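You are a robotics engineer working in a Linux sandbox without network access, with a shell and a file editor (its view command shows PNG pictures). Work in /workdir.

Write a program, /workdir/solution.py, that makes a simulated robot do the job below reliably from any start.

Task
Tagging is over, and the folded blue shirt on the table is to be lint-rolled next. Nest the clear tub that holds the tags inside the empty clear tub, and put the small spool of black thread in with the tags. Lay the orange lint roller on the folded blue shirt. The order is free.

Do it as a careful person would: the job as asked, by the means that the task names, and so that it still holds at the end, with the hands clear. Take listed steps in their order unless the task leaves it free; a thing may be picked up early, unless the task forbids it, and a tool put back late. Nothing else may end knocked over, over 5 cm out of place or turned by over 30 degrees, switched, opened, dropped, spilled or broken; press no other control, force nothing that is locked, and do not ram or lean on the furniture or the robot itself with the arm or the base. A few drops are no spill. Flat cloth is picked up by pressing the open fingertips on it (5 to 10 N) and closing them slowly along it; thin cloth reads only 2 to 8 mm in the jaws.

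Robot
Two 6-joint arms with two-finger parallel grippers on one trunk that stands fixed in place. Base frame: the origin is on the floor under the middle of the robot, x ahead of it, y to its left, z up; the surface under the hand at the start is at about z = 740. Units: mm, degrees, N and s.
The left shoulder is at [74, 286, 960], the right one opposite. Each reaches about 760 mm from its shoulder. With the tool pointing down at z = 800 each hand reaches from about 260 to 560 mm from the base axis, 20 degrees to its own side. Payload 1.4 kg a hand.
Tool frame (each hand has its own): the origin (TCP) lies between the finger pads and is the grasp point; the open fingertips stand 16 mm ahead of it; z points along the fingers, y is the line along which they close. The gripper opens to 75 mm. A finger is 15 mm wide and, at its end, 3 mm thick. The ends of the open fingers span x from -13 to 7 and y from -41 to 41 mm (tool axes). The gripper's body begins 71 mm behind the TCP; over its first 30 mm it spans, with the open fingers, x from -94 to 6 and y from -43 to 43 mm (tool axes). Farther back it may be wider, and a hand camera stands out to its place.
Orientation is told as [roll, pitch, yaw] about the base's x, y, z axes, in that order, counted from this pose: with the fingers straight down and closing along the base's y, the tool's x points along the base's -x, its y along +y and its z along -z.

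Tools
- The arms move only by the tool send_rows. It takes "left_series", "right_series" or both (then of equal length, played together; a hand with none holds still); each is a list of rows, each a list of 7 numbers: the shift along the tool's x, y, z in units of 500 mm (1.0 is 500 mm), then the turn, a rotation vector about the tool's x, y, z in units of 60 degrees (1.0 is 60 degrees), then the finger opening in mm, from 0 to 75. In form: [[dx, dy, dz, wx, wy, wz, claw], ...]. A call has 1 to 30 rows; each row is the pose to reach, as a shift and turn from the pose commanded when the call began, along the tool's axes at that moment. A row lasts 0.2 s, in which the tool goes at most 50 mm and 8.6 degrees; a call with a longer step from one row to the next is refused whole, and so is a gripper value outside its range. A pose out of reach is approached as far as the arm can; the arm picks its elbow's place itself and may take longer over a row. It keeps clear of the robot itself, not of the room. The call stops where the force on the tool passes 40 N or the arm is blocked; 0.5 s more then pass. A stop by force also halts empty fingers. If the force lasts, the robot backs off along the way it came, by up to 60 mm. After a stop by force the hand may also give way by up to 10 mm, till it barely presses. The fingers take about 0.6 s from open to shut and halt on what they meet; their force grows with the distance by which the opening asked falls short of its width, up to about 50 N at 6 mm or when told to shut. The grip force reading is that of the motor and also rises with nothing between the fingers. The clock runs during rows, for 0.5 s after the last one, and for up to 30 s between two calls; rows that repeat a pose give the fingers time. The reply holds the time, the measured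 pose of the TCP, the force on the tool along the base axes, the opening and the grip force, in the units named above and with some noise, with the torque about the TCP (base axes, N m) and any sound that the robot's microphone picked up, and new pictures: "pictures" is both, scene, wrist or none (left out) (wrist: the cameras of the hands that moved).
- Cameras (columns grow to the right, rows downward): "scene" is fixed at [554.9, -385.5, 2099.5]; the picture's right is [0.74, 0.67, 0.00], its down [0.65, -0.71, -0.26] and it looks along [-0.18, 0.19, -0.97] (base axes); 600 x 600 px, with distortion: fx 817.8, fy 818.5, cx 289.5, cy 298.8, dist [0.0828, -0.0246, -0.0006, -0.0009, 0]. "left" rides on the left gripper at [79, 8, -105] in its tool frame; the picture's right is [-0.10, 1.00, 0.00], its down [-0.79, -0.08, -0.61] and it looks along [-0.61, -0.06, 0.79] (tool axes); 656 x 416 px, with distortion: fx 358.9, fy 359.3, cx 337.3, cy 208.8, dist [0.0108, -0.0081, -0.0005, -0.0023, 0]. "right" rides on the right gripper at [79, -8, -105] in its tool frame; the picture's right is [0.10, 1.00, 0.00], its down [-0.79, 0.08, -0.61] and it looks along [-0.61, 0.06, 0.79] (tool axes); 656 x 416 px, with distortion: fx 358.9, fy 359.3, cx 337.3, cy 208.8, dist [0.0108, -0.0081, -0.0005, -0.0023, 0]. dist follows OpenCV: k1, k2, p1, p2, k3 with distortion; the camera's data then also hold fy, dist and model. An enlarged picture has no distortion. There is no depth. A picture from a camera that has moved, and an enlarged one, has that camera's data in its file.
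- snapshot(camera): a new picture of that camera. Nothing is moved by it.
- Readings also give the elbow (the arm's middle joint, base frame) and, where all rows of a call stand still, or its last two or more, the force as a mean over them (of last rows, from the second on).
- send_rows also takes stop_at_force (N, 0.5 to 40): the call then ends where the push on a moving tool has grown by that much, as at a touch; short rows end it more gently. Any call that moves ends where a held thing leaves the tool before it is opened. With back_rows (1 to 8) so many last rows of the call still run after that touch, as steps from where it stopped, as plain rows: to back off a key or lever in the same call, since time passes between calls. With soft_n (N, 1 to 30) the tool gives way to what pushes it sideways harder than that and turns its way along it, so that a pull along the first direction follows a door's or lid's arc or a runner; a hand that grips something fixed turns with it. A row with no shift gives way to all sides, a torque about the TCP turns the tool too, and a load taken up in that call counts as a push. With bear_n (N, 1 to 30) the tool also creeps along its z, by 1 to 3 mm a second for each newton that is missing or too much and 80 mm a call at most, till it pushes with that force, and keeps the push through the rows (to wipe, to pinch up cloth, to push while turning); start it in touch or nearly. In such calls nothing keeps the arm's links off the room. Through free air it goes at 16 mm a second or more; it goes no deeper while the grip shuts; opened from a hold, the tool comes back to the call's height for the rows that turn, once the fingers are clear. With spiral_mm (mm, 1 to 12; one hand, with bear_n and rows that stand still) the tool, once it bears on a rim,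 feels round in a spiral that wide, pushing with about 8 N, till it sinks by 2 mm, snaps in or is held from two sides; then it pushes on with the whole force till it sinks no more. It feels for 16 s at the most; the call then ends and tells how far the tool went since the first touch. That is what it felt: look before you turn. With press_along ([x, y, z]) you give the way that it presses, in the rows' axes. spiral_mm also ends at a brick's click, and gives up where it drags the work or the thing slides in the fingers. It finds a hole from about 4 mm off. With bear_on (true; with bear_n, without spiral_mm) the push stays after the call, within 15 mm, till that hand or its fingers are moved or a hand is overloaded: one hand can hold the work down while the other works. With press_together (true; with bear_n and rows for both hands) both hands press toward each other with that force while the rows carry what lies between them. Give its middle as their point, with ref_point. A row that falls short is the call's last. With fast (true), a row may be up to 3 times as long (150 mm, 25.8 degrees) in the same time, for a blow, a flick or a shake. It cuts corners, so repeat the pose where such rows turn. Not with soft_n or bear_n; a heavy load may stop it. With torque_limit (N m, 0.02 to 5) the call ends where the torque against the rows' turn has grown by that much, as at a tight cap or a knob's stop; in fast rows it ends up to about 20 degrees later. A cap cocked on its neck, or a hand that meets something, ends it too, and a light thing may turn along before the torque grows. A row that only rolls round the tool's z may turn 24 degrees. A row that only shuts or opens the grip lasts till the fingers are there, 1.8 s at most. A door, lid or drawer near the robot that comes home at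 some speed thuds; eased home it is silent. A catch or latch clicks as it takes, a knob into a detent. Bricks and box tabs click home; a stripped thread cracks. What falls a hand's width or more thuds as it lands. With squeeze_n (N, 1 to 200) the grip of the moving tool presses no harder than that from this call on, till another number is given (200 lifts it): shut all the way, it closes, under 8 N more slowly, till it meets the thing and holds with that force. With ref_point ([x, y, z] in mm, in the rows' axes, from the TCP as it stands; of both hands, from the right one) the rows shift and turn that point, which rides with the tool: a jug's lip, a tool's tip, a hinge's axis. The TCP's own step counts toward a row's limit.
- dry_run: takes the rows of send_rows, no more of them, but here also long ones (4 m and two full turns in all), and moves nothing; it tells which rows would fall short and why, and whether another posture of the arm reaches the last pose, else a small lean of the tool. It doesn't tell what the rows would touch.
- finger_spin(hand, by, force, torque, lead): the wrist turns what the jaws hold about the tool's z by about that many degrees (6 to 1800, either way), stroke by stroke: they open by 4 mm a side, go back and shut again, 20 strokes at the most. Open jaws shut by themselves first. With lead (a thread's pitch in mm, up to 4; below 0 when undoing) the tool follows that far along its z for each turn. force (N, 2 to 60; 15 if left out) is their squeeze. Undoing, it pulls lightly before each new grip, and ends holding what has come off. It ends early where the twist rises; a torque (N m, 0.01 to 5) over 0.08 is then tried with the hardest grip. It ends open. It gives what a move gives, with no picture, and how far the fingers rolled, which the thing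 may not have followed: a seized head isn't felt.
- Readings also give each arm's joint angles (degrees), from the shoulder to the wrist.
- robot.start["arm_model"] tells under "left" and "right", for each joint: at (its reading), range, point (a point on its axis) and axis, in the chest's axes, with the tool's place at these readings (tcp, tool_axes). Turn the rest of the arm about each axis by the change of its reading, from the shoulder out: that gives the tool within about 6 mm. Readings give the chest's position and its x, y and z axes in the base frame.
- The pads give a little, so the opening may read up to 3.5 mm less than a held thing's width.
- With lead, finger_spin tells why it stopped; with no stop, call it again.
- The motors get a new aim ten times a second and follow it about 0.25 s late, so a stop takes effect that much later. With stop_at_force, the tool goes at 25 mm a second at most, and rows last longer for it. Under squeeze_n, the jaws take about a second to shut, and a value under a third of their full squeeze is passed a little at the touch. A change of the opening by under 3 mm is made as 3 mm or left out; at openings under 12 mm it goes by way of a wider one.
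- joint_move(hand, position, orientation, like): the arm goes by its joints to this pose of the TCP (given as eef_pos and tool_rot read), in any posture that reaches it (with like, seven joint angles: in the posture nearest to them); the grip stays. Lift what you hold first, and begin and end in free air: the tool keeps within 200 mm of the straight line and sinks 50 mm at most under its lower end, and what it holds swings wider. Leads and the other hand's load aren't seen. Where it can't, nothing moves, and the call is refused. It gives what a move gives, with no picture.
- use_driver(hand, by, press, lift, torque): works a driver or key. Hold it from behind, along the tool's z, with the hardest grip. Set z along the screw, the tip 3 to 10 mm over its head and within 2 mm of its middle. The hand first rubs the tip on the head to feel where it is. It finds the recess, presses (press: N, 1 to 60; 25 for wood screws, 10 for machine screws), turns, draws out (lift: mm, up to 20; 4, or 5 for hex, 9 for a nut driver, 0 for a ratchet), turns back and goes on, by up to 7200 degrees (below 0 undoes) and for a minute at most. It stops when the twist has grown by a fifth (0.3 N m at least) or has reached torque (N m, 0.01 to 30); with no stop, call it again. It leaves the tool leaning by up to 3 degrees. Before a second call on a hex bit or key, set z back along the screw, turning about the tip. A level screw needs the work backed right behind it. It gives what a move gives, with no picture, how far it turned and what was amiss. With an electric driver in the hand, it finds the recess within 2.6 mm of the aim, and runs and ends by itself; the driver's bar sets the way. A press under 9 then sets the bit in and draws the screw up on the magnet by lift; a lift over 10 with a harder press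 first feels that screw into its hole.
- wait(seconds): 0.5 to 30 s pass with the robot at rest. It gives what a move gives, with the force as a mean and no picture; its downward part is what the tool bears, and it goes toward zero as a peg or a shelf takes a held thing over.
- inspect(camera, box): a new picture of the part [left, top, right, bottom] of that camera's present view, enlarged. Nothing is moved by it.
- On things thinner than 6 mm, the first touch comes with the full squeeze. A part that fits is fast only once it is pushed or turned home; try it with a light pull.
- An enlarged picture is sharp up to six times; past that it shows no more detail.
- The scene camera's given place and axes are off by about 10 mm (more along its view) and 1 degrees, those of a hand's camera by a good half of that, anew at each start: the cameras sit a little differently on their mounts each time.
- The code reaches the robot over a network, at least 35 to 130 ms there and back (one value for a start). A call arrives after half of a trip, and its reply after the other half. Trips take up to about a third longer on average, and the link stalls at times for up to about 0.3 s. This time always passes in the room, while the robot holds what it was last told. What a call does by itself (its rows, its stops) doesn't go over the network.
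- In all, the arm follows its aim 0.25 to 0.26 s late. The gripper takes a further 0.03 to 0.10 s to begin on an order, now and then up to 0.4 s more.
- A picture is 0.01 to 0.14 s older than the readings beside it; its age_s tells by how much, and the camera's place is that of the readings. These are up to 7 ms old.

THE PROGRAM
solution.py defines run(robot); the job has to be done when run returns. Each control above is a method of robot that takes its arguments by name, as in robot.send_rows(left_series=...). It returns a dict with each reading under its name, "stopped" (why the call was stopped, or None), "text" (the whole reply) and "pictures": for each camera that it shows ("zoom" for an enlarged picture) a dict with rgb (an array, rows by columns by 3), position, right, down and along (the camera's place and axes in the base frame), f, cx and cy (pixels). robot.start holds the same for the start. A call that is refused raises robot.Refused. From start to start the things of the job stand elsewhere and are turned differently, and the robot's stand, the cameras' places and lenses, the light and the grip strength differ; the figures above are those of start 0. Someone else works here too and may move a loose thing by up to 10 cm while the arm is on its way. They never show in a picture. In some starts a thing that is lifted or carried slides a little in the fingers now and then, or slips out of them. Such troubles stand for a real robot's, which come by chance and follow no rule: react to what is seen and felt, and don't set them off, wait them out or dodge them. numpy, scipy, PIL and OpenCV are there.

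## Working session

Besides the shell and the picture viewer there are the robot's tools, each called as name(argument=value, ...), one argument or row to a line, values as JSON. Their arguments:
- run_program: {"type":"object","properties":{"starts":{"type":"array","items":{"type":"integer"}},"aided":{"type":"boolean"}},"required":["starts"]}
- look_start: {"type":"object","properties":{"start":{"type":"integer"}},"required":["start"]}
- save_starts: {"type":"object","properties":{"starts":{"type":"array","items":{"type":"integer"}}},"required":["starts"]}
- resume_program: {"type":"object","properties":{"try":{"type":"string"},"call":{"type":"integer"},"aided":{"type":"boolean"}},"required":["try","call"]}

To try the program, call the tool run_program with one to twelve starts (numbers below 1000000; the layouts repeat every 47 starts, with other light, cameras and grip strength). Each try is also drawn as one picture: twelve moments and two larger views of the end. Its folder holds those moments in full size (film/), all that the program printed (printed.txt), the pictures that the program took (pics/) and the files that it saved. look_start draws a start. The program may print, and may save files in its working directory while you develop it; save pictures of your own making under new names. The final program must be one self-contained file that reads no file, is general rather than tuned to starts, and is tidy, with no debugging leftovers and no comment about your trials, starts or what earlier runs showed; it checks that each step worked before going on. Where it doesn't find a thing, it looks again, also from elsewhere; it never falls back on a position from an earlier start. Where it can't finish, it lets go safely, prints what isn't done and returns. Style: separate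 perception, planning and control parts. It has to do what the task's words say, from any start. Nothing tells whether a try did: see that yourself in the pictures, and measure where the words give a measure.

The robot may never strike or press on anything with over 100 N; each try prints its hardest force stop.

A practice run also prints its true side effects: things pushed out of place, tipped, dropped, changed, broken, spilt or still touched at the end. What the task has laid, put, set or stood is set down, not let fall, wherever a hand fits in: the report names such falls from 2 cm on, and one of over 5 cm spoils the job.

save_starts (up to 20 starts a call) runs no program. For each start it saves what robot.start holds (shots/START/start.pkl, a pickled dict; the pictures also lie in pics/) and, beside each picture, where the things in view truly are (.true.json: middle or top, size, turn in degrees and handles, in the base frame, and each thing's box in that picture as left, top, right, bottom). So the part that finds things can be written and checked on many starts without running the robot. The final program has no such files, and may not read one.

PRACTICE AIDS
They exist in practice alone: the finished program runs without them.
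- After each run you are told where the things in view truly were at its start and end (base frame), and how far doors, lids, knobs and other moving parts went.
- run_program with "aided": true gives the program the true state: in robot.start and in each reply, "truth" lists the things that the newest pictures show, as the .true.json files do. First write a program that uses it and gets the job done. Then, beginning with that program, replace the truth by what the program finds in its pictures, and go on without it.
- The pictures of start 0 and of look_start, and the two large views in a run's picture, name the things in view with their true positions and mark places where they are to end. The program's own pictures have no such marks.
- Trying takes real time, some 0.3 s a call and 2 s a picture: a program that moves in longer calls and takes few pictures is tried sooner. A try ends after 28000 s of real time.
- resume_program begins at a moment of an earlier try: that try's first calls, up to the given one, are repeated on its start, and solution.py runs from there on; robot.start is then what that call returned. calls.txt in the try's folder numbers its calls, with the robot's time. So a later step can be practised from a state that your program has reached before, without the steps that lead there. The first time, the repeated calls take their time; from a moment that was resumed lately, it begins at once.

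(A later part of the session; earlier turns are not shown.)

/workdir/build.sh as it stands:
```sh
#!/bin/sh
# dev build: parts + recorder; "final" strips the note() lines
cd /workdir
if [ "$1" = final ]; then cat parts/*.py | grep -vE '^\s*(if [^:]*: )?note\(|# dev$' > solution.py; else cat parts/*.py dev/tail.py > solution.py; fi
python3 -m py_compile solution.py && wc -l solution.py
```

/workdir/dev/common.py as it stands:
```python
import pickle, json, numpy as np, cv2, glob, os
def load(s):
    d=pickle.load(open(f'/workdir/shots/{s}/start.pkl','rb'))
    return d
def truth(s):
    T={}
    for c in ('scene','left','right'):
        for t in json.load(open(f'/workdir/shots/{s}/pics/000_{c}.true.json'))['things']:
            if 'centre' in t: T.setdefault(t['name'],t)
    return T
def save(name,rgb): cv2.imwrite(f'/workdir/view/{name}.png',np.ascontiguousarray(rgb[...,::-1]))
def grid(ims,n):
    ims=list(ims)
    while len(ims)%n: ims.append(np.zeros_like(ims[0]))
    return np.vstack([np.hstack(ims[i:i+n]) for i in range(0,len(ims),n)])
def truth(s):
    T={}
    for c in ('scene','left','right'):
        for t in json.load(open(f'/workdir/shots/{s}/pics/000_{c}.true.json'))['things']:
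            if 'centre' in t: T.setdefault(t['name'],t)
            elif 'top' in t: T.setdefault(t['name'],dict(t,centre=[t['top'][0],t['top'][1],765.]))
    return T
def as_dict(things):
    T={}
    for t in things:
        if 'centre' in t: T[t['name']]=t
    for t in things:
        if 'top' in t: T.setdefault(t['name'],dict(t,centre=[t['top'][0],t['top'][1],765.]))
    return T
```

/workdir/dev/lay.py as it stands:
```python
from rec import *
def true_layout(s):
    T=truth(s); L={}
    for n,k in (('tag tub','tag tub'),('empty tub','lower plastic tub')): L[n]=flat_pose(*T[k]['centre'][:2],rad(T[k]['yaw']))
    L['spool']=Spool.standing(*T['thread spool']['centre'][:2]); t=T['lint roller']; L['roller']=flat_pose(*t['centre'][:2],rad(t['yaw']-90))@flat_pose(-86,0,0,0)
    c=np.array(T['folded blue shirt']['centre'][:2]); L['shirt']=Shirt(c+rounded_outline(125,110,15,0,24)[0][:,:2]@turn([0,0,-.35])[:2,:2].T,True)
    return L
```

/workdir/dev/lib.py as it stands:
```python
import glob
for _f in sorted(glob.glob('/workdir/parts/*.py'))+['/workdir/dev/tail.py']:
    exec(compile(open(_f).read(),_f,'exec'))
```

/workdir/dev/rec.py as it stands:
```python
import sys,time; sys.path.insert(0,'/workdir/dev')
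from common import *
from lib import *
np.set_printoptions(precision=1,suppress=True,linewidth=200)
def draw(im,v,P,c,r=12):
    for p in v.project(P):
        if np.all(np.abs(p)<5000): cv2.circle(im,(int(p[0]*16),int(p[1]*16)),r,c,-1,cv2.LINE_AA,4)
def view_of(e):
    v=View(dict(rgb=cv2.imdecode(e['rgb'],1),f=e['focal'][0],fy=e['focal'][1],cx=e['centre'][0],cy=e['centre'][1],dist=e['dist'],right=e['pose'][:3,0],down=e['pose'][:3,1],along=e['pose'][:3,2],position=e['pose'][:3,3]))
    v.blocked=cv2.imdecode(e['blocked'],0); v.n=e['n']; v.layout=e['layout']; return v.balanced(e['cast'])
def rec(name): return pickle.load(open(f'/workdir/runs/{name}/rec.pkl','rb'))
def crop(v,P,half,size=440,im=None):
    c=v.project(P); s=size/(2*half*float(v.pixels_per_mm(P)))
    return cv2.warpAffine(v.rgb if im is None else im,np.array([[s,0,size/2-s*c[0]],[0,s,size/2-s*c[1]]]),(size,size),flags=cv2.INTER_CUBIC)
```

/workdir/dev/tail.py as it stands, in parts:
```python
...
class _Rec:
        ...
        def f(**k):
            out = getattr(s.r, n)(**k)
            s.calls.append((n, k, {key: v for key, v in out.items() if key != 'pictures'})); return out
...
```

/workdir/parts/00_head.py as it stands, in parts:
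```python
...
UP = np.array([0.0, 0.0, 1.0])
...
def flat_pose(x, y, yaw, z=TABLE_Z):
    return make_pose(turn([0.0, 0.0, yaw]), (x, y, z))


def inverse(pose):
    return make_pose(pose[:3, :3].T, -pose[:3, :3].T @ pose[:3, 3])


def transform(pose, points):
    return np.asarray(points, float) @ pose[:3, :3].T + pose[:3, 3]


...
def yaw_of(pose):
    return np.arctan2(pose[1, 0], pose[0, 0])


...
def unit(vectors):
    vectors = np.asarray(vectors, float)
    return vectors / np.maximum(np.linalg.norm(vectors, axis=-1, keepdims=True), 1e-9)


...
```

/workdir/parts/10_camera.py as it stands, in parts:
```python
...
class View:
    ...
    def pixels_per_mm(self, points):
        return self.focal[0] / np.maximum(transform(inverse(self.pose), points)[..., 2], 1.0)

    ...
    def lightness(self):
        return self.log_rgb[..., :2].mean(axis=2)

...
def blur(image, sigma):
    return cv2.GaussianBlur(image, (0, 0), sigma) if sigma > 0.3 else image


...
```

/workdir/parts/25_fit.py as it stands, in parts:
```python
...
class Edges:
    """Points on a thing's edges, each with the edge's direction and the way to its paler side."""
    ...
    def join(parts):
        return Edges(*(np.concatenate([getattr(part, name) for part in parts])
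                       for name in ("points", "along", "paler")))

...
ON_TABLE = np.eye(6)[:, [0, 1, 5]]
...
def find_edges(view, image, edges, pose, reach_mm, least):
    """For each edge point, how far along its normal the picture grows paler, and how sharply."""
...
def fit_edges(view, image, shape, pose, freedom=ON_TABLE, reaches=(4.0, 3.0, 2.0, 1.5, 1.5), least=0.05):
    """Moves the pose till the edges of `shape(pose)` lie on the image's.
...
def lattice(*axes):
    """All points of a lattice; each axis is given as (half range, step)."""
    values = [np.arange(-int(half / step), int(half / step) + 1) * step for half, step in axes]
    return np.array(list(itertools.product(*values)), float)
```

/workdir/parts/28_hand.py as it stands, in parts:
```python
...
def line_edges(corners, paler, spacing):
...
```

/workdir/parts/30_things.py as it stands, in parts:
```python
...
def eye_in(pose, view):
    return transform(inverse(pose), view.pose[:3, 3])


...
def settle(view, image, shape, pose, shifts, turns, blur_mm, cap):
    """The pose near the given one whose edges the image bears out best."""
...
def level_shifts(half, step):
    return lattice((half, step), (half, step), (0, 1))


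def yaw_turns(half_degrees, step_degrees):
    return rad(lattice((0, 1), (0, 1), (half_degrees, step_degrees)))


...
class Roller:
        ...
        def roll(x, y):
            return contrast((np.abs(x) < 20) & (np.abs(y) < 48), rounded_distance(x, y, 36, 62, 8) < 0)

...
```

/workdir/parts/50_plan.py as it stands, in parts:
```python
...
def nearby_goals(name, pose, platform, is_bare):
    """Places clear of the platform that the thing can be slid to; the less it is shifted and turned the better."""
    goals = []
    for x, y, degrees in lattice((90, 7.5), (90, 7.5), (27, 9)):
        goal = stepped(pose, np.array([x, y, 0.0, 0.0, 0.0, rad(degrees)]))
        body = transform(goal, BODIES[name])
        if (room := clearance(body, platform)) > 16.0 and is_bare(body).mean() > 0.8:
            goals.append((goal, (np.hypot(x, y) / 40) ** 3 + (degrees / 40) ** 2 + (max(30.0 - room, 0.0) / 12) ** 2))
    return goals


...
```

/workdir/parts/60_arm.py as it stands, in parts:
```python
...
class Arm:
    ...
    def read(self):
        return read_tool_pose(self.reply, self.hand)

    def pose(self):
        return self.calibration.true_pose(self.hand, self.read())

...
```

```bash
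cd /workdir && python3 - <<'EOF'
def sub(p, old, new):
    s=open(p).read(); assert s.count(old)==1,(p,old[:60],s.count(old)); open(p,'w').write(s.replace(old,new))
sub('/workdir/parts/50_plan.py','''    for x, y, degrees in lattice((90, 7.5), (90, 7.5), (27, 9)):''','''    for x, y, degrees in lattice((90, 6), (90, 6), (27, 9)):''')
sub('/workdir/parts/50_plan.py','''(np.hypot(x, y) / 40) ** 3 + (degrees / 40) ** 2 + (max(30.0 - room, 0.0) / 12) ** 2''','''(np.hypot(x, y) / 40) ** 4 + (degrees / 40) ** 2 + (max(26.0 - room, 0.0) / 10) ** 2''')
EOF
./build.sh; cd dev; python3 t15.py 3
```

```text
2158 solution.py
slide ('left', np.float64(3.1071342307917296), array([36., 30.,  0.]), np.float64(26.99999999999999), np.float64(17.531659071626073), array([230.3, 488.7, 795.8]))
 3 | spo l c 0.0 w28 tilt  0 m 31 54 z  72 | tag l c 0.0 w 6 tilt 13 m 31 26 z 104 | rol l c 3.3 w26 tilt 41 m 41 27 z  32 1.6s
```

run_program(
  starts=[3,1,2],
)

```text
start 3: the program ran to its end; ended at 188 s after 152 calls; force stops 0; side effects: spare tub was pushed out of place; picture: runs/010_start3/film.png
truly, at the start (base frame, mm): tag tub middle [360.0, 197.0, 765.0], turned -143.0 degrees; lower plastic tub top [171.0, 471.0, 742.0], turned -168.0 degrees; thread spool middle [467.0, 74.0, 761.0], turned -31.0 degrees; tag tub top [360.0, 197.0, 742.0], turned -143.0 degrees; lint roller middle [487.0, 467.0, 763.0], turned -140.0 degrees; folded blue shirt middle [660.0, 51.0, 742.0], its own corners [[705.0, 158.0, 741.0], [748.0, 127.0, 741.0], [656.0, 171.0, 742.0], [775.0, 85.0, 743.0]], 30% lying open; lower plastic tub middle [171.0, 471.0, 765.0], turned -168.0 degrees; length of tag string middle [320.0, 242.0, 744.0]; tag string middle [357.0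, 250.0, 746.0]; strung black hang tag middle [347.0, 215.0, 747.0], turned -58.0 degrees; bare black tag card middle [344.0, 200.0, 743.0], turned -143.0 degrees; bare black tag card middle [348.0, 195.0, 745.0], turned -143.0 degrees; strung brown hang tag middle [367.0, 188.0, 747.0], turned 122.0 degrees; bare black tag card middle [361.0, 177.0, 746.0], turned -144.0 degrees; sticky roll middle [542.0, 401.0, 763.0], turned to -5.7 degrees (shut 0.0, open 360.0); tag string middle [357.0, 148.0, 748.0]
truly, at the end (base frame, mm): tag tub middle [221.0, 511.0, 781.0], turned -141.0 degrees; thread spool middle [219.0, 511.0, 785.0], turned -24.0 degrees; tag tub top [221.0, 511.0, 758.0], turned -141.0 degrees; lint roller middle [656.0, 64.0, 766.0], turned 164.0 degrees; folded blue shirt middle [660.0, 51.0, 742.0], its own corners [[704.0, 158.0, 741.0], [747.0, 127.0, 741.0], [656.0, 171.0, 742.0], [774.0, 85.0, 743.0]], 30% lying open; length of tag string middle [182.0, 559.0, 760.0]; tag string middle [215.0, 564.0, 762.0]; strung black hang tag middle [207.0, 529.0, 763.0], turned -56.0 degrees; bare black tag card middle [208.0, 509.0, 761.0], turned -141.0 degrees; bare black tag card middle [205.0, 514.0, 759.0], turned -141.0 degrees; strung brown hang tag middle [228.0, 503.0, 763.0], turned 124.0 degrees; lower plastic tub middle [220.0, 512.0, 765.0], turned -141.0 degrees; bare black tag card middle [223.0, 491.0, 762.0], turned -143.0 degrees; bare black tag card middle [224.0, 490.0, 761.0], turned -139.0 degrees; tag string middle [219.0, 462.0, 764.0]; hank of tag string middle [262.0, 474.0, 769.0]
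truly, parts that move: sticky roll turns from 0 (shut) to 360 (open) degrees: -5.7 at the start, -18.9 to -5.7 on the way, -18 at the end
The job is done.
real 520 s, cpu 72 s

start 1: the program ran to its end; ended at 207 s after 165 calls; force stops 0; side effects: none; picture: runs/010_start1/film.png
truly, at the start (base frame, mm): tag tub middle [500.0, -40.0, 765.0], turned -90.0 degrees; lower plastic tub top [545.0, 269.0, 742.0], turned 27.0 degrees; thread spool middle [356.0, -68.0, 761.0], turned 2.0 degrees; tag tub top [500.0, -40.0, 742.0], turned -90.0 degrees; lint roller middle [625.0, -213.0, 763.0], turned -86.0 degrees; folded blue shirt middle [503.0, -431.0, 742.0], its own corners [[610.0, -387.0, 741.0], [618.0, -439.0, 741.0], [584.0, -343.0, 742.0], [608.0, -488.0, 743.0]], 30% lying open; length of tag string middle [440.0, -45.0, 744.0]; shirt button middle [450.0, -439.0, 744.0], turned -81.0 degrees; strung black hang tag middle [477.0, -40.0, 747.0], turned -5.0 degrees; bare black tag card middle [488.0, -52.0, 743.0], turned -90.0 degrees; bare black tag card middle [494.0, -52.0, 745.0], turned -90.0 degrees; tag string middle [455.0, -11.0, 746.0]; bare black tag card middle [517.0, -52.0, 746.0], turned -91.0 degrees; tag string middle [537.0, -72.0, 748.0]; strung brown hang tag middle [511.0, -40.0, 747.0], turned 175.0 degrees; shirt button middle [547.0, -424.0, 746.0], turned -81.0 degrees
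truly, at the end (base frame, mm): tag tub middle [537.0, 279.0, 792.0], turned 25.0 degrees; lower plastic tub top [540.0, 275.0, 742.0], turned 26.0 degrees; thread spool middle [545.0, 271.0, 793.0], turned 126.0 degrees; tag tub top [535.0, 282.0, 769.0], turned 25.0 degrees; lint roller middle [517.0, -429.0, 766.0], turned -101.0 degrees; folded blue shirt middle [503.0, -431.0, 742.0], its own corners [[610.0, -386.0, 741.0], [618.0, -439.0, 741.0], [584.0, -343.0, 742.0], [608.0, -488.0, 743.0]], 30% lying open; shirt button middle [451.0, -440.0, 744.0], turned -81.0 degrees
truly, parts that move: sticky roll turns from 0 (shut) to 360 (open) degrees: -6 at the start, -59.8 to -6 on the way, -59.8 at the end
Not done, or not seen to be done: put the spool in with the tags.
real 536 s, cpu 91 s

start 2: the program ran to its end; ended at 127 s after 105 calls; force stops 0; side effects: none; picture: runs/010_start2/film.png
truly, at the start (base frame, mm): tag tub middle [409.0, 348.0, 765.0], turned -48.0 degrees; lower plastic tub top [289.0, 561.0, 742.0], turned -25.0 degrees; thread spool middle [359.0, 202.0, 761.0], turned 1.0 degrees; tag tub top [409.0, 348.0, 742.0], turned -48.0 degrees; lint roller middle [538.0, 254.0, 763.0], turned -36.0 degrees; folded blue shirt middle [660.0, 51.0, 742.0], its own corners [[705.0, 158.0, 741.0], [748.0, 127.0, 741.0], [656.0, 171.0, 742.0], [775.0, 85.0, 743.0]], 30% lying open; tag string middle [356.0, 340.0, 746.0]; length of tag string middle [367.0, 303.0, 744.0]; strung black hang tag middle [392.0, 333.0, 747.0], turned 37.0 degrees; bare black tag card middle [407.0, 331.0, 743.0], turned -48.0 degrees; bare black tag card middle [412.0, 335.0, 745.0], turned -48.0 degrees; strung brown hang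 tag middle [417.0, 355.0, 747.0], turned -143.0 degrees; bare black tag card middle [429.0, 351.0, 746.0], turned -50.0 degrees; bare black tag card middle [430.0, 352.0, 745.0], turned -46.0 degrees; hank of tag string middle [444.0, 391.0, 753.0]; tag string middle [458.0, 349.0, 748.0]
truly, at the end (base frame, mm): tag tub middle [285.0, 567.0, 781.0], turned -26.0 degrees; lower plastic tub top [286.0, 565.0, 742.0], turned -26.0 degrees; thread spool middle [279.0, 567.0, 785.0], turned 21.0 degrees; tag tub top [285.0, 567.0, 758.0], turned -26.0 degrees; lint roller middle [664.0, 73.0, 765.0], turned -19.0 degrees; folded blue shirt middle [660.0, 51.0, 742.0], its own corners [[704.0, 158.0, 741.0], [747.0, 127.0, 741.0], [656.0, 171.0, 742.0], [775.0, 85.0, 743.0]], 30% lying open; tag string middle [239.0, 539.0, 762.0]; strung black hang tag middle [275.0, 546.0, 763.0], turned 59.0 degrees; length of tag string middle [258.0, 508.0, 759.0]; strung brown hang tag middle [290.0, 577.0, 763.0], turned -121.0 degrees; bare black tag card middle [291.0, 551.0, 759.0], turned -26.0 degrees; lower plastic tub middle [286.0, 565.0, 765.0], turned -26.0 degrees; hank of tag string middle [302.0, 620.0, 769.0]; bare black tag card middle [304.0, 576.0, 762.0], turned -28.0 degrees; tag string middle [329.0, 586.0, 764.0]
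truly, parts that move: sticky roll turns from 0 (shut) to 360 (open) degrees: -5.9 at the start, -61.3 to -5.9 on the way, -61.3 at the end
The job is done.
real 389 s, cpu 50 s
```

```bash
cd /workdir; cat > dev/lg.sh <<'EOF'
#!/bin/sh
# compact log: lg.sh run [from to]
awk -v a=${2:-0} -v b=${3:-99999} '{n=substr($1,2)+0} n>=a && n<=b' /workdir/runs/$1/log.txt | grep -vE '^@[0-9]+ (  move|gap|spool|roller|handle)' | cut -c1-${4:-200}
EOF
chmod +x dev/lg.sh; dev/lg.sh 010_start1 43; echo; dev/lg.sh 010_start3 0 125 | grep -v " look "
```

```text
@43 tubs (((empty tub) [542.5 264.5] 0.94 1.00) ((tag tub) [500.0 -45.5] 0.93 1.00) ((empty tub tag tub) [500.0 -46.5] 0.82 1.00) ((empty tub) [291.5 -501.0] 0.76 0.31))
@43 layout {empty tub: [539.3 270.0 739.6], tag tub: [494.2 -39.6 738.8], spool: [495.5 -42.8 768.1], roller: [705.2 -206.1 737.9], shirt: ([509.7 -437.3] True)} (True False False)
@43 plan tag tub left Move False 6.5 5.5 tilt 34.3 [411.3 -41.5 796.9] [542.5 264.5 756.0] (867.0 867.0 868.0 868.0 868.0 868.0 868.0)
@45 look left 0.86 [3.3 7.2 -2.5] 1.23 2
@45 confirm tag tub [0.5 0.5 0.0] 0.50 0.94 0.60
@48 look left 0.86 [0.4 0.5 0.2] 0.52 3
@48 confirm tag tub [-2.5 -0.5 0.0] 0.50 0.82 0.56
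@54 look left 0.73 [-0.1 1.6 -1.1] 0.13 3
@54 held [-1.7 0.4 0.2] [-0.2 -0.4 -0.0] 0.71 0.48
@55 lookout [-120.0 120.0 0.0]
@58 look left 0.00 [0.0 0.0 0.0] 0.00 3
@58 held [-2.2 0.4 1.1] [-0.8 -0.4 0.0] 0.76 0.48
@58 confirm empty tub [-0.5 13.2 0.0] 0.50 0.89 0.50
@63 down [-1.5 0.5 -0.1] 4.9 (1.30 -0.90 1.60)
@64 look left 0.62 [0.5 -5.0 0.9] 0.70 3
@64 seated (((8.7 0.03) 0.35 0.23) ((23.8 0.39) 0.45 0.38))
@77 tubs (((tag tub) [538.0 271.0] 0.75 0.83) ((empty tub tag tub) [537.0 271.5] 0.79 0.83) ((empty tub) [291.5 -501.5] 0.76 0.31))
@86 tubs (((tag tub) [538.0 271.0] 0.75 0.83) ((empty tub tag tub) [537.0 271.5] 0.79 0.83) ((empty tub) [291.5 -501.0] 0.76 0.31))
@88 look right 0.75 [-0.1 1.0 3.1] 0.49 2
@90 look right 0.69 [1.5 -1.3 -1.0] 0.38 3
@92 look right 0.83 [-1.5 2.7 -1.9] 0.42 4
@94 look right 0.82 [-0.1 -0.9 -0.5] 0.65 5
@97 look left 0.82 [1.7 -0.6 3.8] 0.67 4
@99 look left 0.85 [0.8 0.6 0.1] 0.19 5
@101 look left 0.82 [-0.4 -1.9 -0.5] 0.32 5
@103 look left 0.84 [0.3 0.4 2.2] 0.86 5
@105 look left 0.83 [1.3 -2.2 -0.5] 0.05 5
@106 layout {empty tub: [530.2 277.9 735.6], tag tub: [530.4 277.9 751.6], roller: [702.4 -205.0 733.9], shirt: ([509.7 -437.3] True)} (False True False)
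@106 plan roller right Move False 0.66 26.0 tilt 24.0 [618.3 -217.5 767.4] [593.4 -452.1 744.0] (799.0 800.0 800.0 800.0 800.0)
@108 look right 0.89 [-1.8 2.2 -0.8] 0.53 5
@108 confirm roller [0.1 0.9 0.0] 0.14 0.77 1.00
@111 look right 0.83 [-0.7 -0.5 0.0] 0.09 5
@111 confirm roller [-0.7 0.1 0.0] 0.00 0.48 1.00
@119 look right 0.82 [-0.3 -0.3 -2.0] 0.24 5
@123 down [-3.7 0.1 -6.1] 24.7 (-0.70 0.90 0.20)
@136 tubs (((tag tub) [538.0 271.0] 0.75 0.83) ((empty tub tag tub) [537.0 271.5] 0.79 0.83) ((empty tub) [291.5 -501.5] 0.76 0.31))
@145 tubs (((tag tub) [538.0 271.0] 0.75 0.83) ((empty tub tag tub) [537.0 271.5] 0.78 0.83) ((empty tub) [291.5 -501.5] 0.76 0.31))
@147 look right 0.73 [0.6 0.1 2.6] 0.30 5
@149 look right 0.64 [1.2 -1.1 -1.0] 0.30 5
@151 look right 0.83 [-1.0 2.2 -0.6] 0.39 5
@153 look right 0.82 [0.2 -0.8 0.9] 0.26 5
@156 look left 0.82 [0.4 0.6 1.7] 0.31 5
@158 look left 0.84 [0.1 0.7 -0.4] 0.26 5
@160 look left 0.81 [-0.4 -1.9 -0.2] 0.31 5
@162 look left 0.84 [-0.4 0.8 1.5] 0.56 5
@164 look left 0.83 [1.2 -1.7 -0.8] 0.07 5
@165 layout {empty tub: [530.6 278.0 735.4], tag tub: [530.7 278.0 751.4], roller: [594.4 -445.7 735.6], shirt: ([509.7 -437.2] True)} (False True True)

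@11 height [173.0 469.5 740.0] 0.93 0.81 739.3 0.76
@11 height [357.5 191.5 740.0] 0.94 0.65 738.8 0.58
@11 tubs (((empty tub) [173.0 469.5] 0.93 0.81) ((tag tub) [357.5 191.0] 0.94 0.65) ((empty tub tag tub) [357.5 192.0] 0.89 0.65))
@11 layout {tag tub: [355.6 192.3 739.1], empty tub: [170.6 470.5 738.6], spool: [459.8 66.7 760.6], roller: [540.0 393.4 739.1], shirt: ([657.9 42.1] True)} (False False False)
@11 plan spool left Move False 0.00 28.0 tilt 0.00 [458.6 64.5 767.3] [357.5 191.0 769.3] (838.0 839.0 839.0)
@13 confirm spool [0.4 -0.2 0.0] 0.10 0.78 1.00
@16 confirm spool [-0.1 0.2 0.0] 0.05 0.80 1.00
@24 lookout [-30.0 0.0 0.0]
@27 confirm tag tub [0.3 0.4 0.0] 0.00 0.96 0.52
@30 down [-1.2 0.1 0.9] 25.2 (0.40 1.00 3.6)
@43 tubs (((empty tub) [173.0 469.5] 0.93 0.81) ((tag tub) [357.5 191.0] 0.94 0.65) ((empty tub tag tub) [357.5 192.0] 0.89 0.65))
@43 layout {tag tub: [353.5 191.6 738.6], empty tub: [168.1 469.5 737.7], spool: [351.3 191.5 767.9], roller: [537.6 393.1 737.5], shirt: ([658.0 42.0] True)} (True False False)
@43 plan empty tub left Slide False 3.7 5.5 tilt 13.0 [232.4 486.7 796.8] [209.0 505.5 740.0] (796.0 796.0)
@45 confirm empty tub [0.1 0.5 0.0] 0.00 0.97 0.54
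@48 confirm empty tub [0.0 0.0 0.0] 0.00 0.90 0.58
@68 tubs (((empty tub) [208.0 498.0] 0.92 0.96) ((tag tub) [357.5 191.0] 0.94 0.65) ((empty tub tag tub) [357.5 192.0] 0.89 0.65))
@68 layout {tag tub: [350.9 190.1 738.8], empty tub: [199.7 496.3 737.9], spool: [348.7 190.0 768.1], roller: [534.5 391.9 736.9], shirt: ([658.0 42.0] True)} (True False False)
@68 plan empty tub left Slide False 0.03 5.5 tilt 13.0 [259.4 532.5 796.8] [220.0 510.0 740.0] (796.0)
@70 confirm empty tub [0.0 0.0 0.0] 0.00 0.96 0.62
@73 confirm empty tub [0.0 0.0 0.0] 0.00 0.96 0.65
@91 tubs (((empty tub) [222.0 511.0] 0.92 0.94) ((tag tub) [357.5 191.0] 0.94 0.65) ((empty tub tag tub) [357.5 192.0] 0.89 0.65))
@91 layout {tag tub: [350.8 189.7 738.9], empty tub: [213.6 509.0 737.7], spool: [348.7 189.6 768.2], roller: [534.5 391.5 736.6], shirt: ([658.0 42.0] True)} (True False False)
@91 plan tag tub left Move False 0.00 5.5 tilt 13.0 [410.6 222.7 796.8] [222.0 511.0 756.0] (866.0 867.0 868.0 868.0 903.0 868.0)
@93 confirm tag tub [0.7 0.1 0.0] 0.00 0.96 0.33
@96 confirm tag tub [-0.3 -0.4 0.0] 0.50 0.95 0.35
@103 held [0.2 0.5 0.5] [1.1 0.5 0.5] 0.84 0.44
@104 lookout [0.0 0.0 0.0]
@105 held [0.2 0.5 0.7] [1.4 0.5 0.4] 0.90 0.44
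@105 confirm empty tub [0.3 -2.1 0.0] 0.00 0.88 0.23
@110 down [0.5 -0.2 1.2] 4.4 (-0.80 0.00 4.1)
@111 seated (((1.50 0.00) 0.69 0.19) ((1.54 0.01) 0.98 0.44))
@124 tubs (((tag tub) [222.0 510.0] 0.86 0.94) ((empty tub tag tub) [223.0 509.5] 0.92 0.94))
@124 layout {empty tub: [214.1 507.8 738.0], tag tub: [214.2 507.9 754.0], spool: [212.4 507.7 783.4], roller: [533.9 391.8 736.6], shirt: ([658.0 42.0] True)} (True True False)
@124 plan roller left Move False 1.97 26.0 tilt 40.0 [490.3 461.8 771.6] [643.2 -31.7 744.0] (804.0 804.0 804.0 804.0 804.0 804.0 804.0)
```

View /workdir/runs/010_start1/film.png

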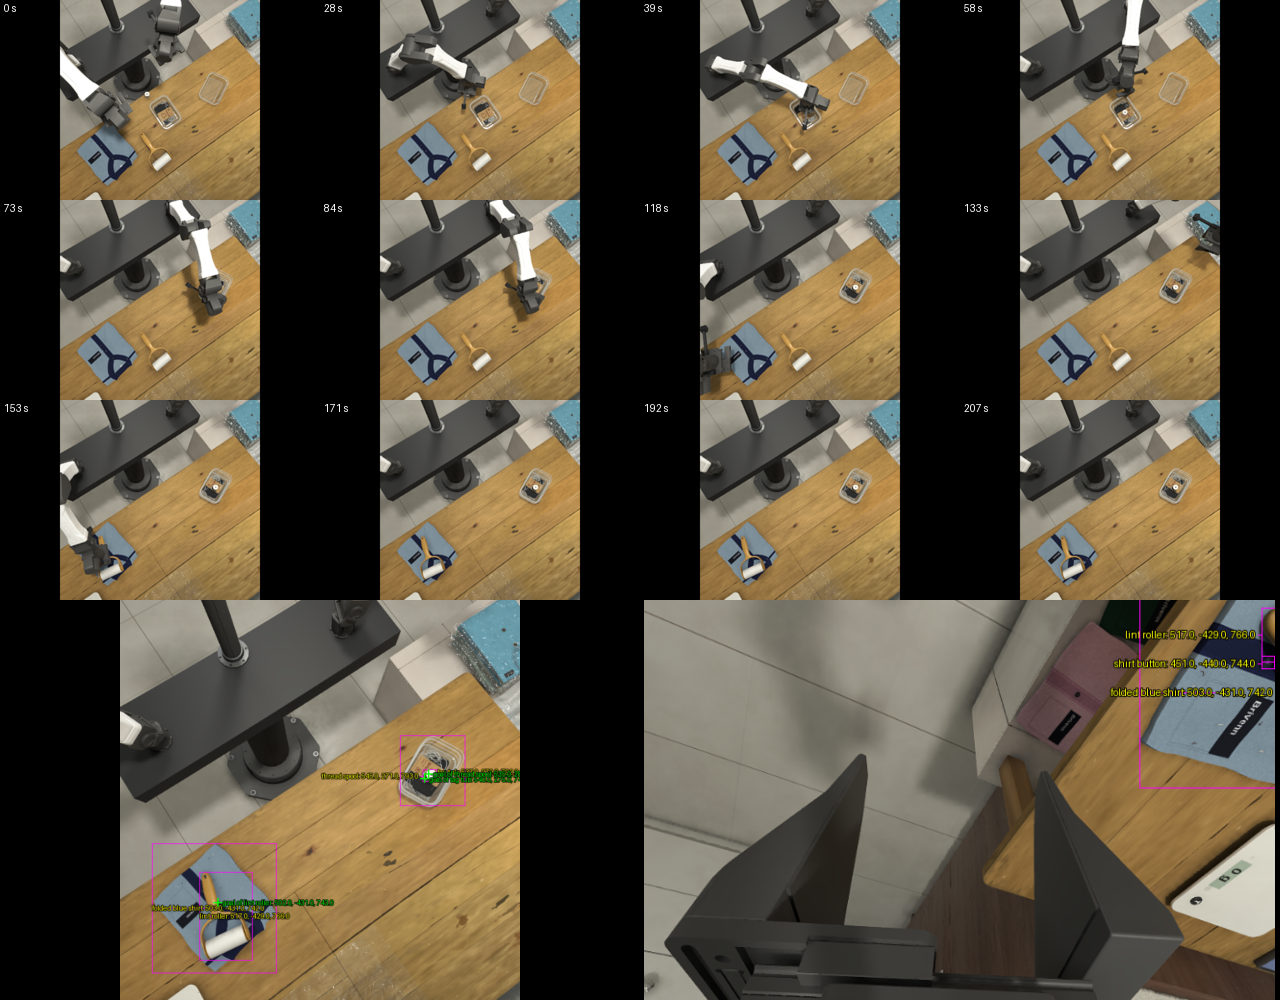

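```bash
cd /workdir
cd dev; cat > t33.py <<'EOF'
from rec import *
def outline(view,pose,p):
    x0,x1,h,zb,zt=p; eye=eye_in(pose,view); C=np.array([[x1,-h],[x1,h],[x0,h],[x0,-h]]); parts=[]
    for a,b in zip(C,np.roll(C,-1,0)):
        out=np.cross(unit([*(b-a),0]),UP); z=zb if (eye[:2]-a)@out[:2]>0 else zt
        parts.append(line_edges(np.array([[*a,z],[*b,z]]),out,6.0))
    return Edges.join(parts)
V=[]
for name in ('010_start1','010_start2','010_start3','009_start4','008_start0','008_start7'):
    s=int(name[9:]); st,calls,LOG=rec(name); e=[e for e in LOG if e['kind']=='layout'][0]; v=view_of(e); L=e['layout']; T=truth(s)
    a=np.array([L[n][:2,3] for n in ('tag tub','empty tub','spool') if n in L]); b=np.array([T[m]['centre'][:2] for n,m in (('tag tub','tag tub'),('empty tub','lower plastic tub'),('spool','thread spool')) if n in L])
    A,B=a-a.mean(0),b-b.mean(0); yaw=np.arctan2(np.sum(A[:,0]*B[:,1]-A[:,1]*B[:,0]),np.sum(A*B)); M=flat_pose(0,0,yaw,0); M[:2,3]=b.mean(0)-M[:2,:2]@a.mean(0)
    V.append((name,v,inverse(M),a.mean(0),v.pose[:3,3]))
ims=[]
for p in ([-80,160,433,795,860],):
  for name,v,B,mid,eye in V:
    sh=lambda at:outline(v,at,p); im=v.lightness(); t=time.time()
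    q=settle(v,im,sh,np.eye(4),level_shifts(45,3),yaw_turns(3,.5),2.,.3); f=fit_edges(v,blur(im,.7),sh,q,ON_TABLE,(4,3,2,2),.1)
    near=transform(inverse(B),[*mid,740]); print(name,eye,'err at things',(transform(f.pose,near)-[*mid,740])[:2],'yaw %.2f'%np.degrees(yaw_of(inverse(B)@f.pose)),'%.2f %.2f'%(f.share,f.in_view),'%.1fs'%(time.time()-t))
    ed=sh(f.pose); px,nm,off,reach,vis,found=find_edges(v,blur(im,.7),ed,f.pose,6,.1); sc=v.pixels_per_mm(transform(f.pose,ed.points))
    print('    ',[np.round(np.median((off/sc)[found&(ed.paler@d>.9)]),1) if (found&(ed.paler@d>.9)).any() else None for d in ([1,0,0],[0,1,0],[-1,0,0],[0,-1,0])])
    I=v.rgb.copy(); draw(I,v,transform(f.pose,ed.points),(255,0,0),30); ims.append(cv2.resize(I[:1100,:1400],(640,503),interpolation=cv2.INTER_AREA))
save('a',grid(ims[:4],2))
EOF
python3 t33.py
```

```text
010_start1 [ 572.1 -153.  1779.6] err at things [1.9 0.1] yaw -0.01 0.52 0.75 0.3s
     [np.float64(-0.0), np.float64(0.1), np.float64(2.0), np.float64(1.7)]
010_start2 [ 570.4  255.6 1727.1] err at things [3.2 0.4] yaw 0.24 0.65 0.75 0.3s
     [np.float64(-0.2), np.float64(-0.0), np.float64(-0.6), None]
010_start3 [ 450.5  402.  2215.7] err at things [0.5 1.6] yaw 0.26 0.42 0.85 0.2s
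     [np.float64(0.8), np.float64(0.0), np.float64(0.5), None]
009_start4 [ 795.3 -189.  2062. ] err at things [2.9 0.5] yaw -0.03 0.82 1.00 0.3s
     [np.float64(0.1), np.float64(0.0), np.float64(0.4), np.float64(-0.0)]
008_start0 [ 554.9 -385.5 2119.1] err at things [ 2.6 -1.3] yaw -0.14 0.64 0.78 0.2s
     [np.float64(0.0), np.float64(-5.2), np.float64(1.2), np.float64(0.0)]
008_start7 [ 429.1 -300.2 2172.8] err at things [ 2.6 -0.3] yaw 0.03 0.69 0.52 0.2s
     [np.float64(-0.0), None, np.float64(1.4), np.float64(0.0)]
```

View /workdir/view/a.png

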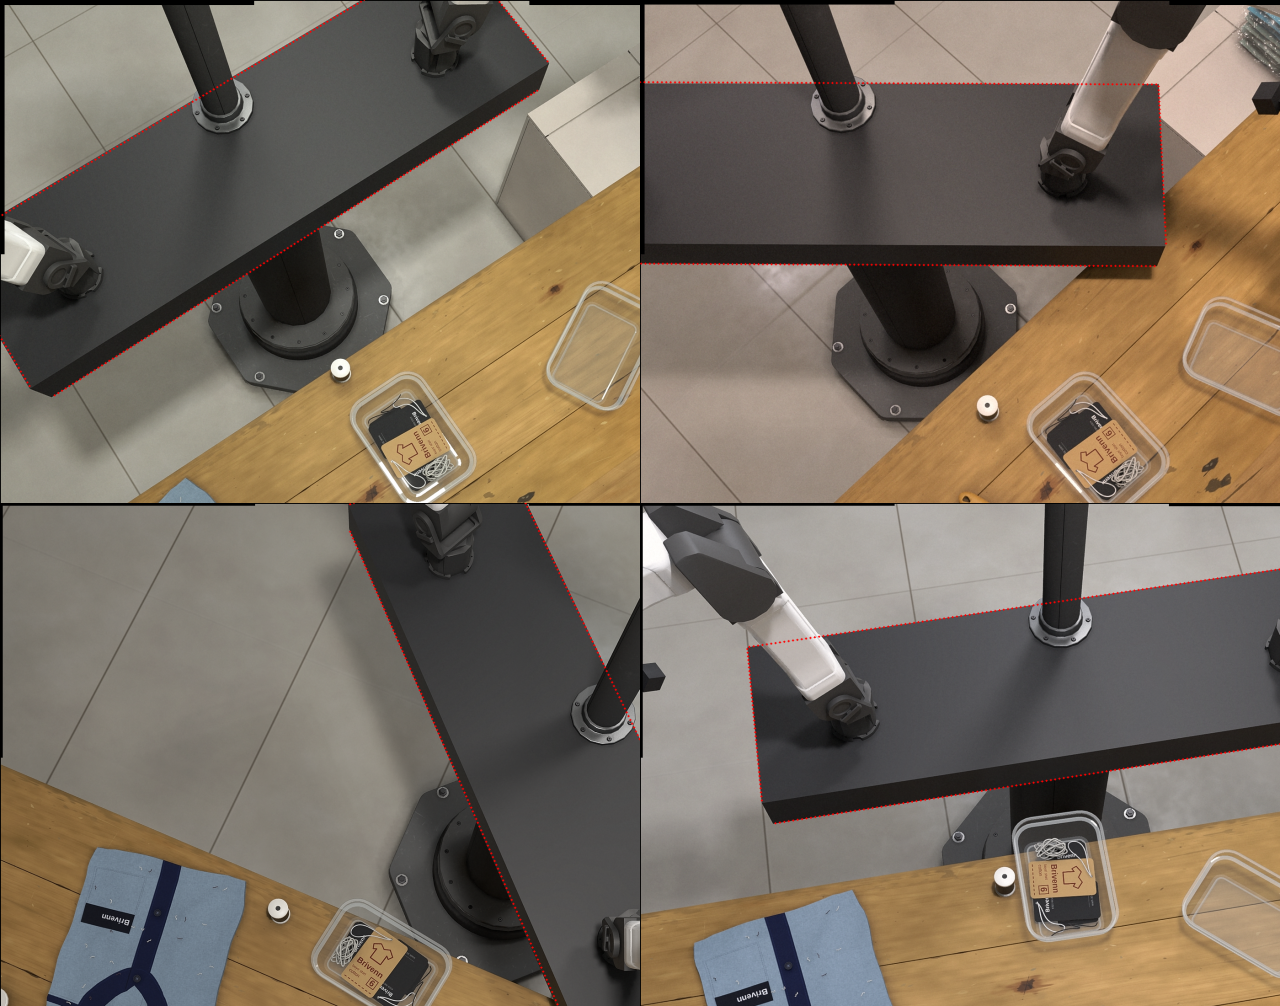

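```bash
cd /workdir/dev; cat > t34.py <<'EOF'
from rec import *
ims=[]
for name,P in (('010_start1',[538,271,780]),('009_start3',[190,480,780]),('010_start2',[286,560,780])):
    st,calls,LOG=rec(name); e=[e for e in LOG if e['kind']=='layout'][-1]; v=view_of(e); ims.append(crop(v,np.array(P,float),130,436))
top=np.hstack(ims)
st,calls,LOG=rec('010_start1'); W=[view_of(e).rgb for e in LOG if e['n'] in (58,64) and e['kind']=='look']
save('a',np.vstack([top,np.hstack(W)[:,:1308]]))
EOF
python3 t34.py; grep -h "tubs" ../runs/010_start2/log.txt ../runs/009_start4/log.txt ../runs/009_start2/log.txt | tail -22 | grep -o "((empty tub tag tub)[^)]*)" | tr '\n' ' '; grep -h seated ../runs/010*/log.txt
```

```text
((empty tub tag tub) [277.0 576.2] 0.76 0.79) ((empty tub tag tub) [276.9 576.3] 0.78 0.79) ((empty tub tag tub) [277.1 576.1] 0.76 0.79) @64 seated (((8.7 0.03) 0.35 0.23) ((23.8 0.39) 0.45 0.38))
@63 seated (((4.3 0.02) 0.94 0.33) ((5.4 0.02) 0.93 0.37))
@111 seated (((1.50 0.00) 0.69 0.19) ((1.54 0.01) 0.98 0.44))
```

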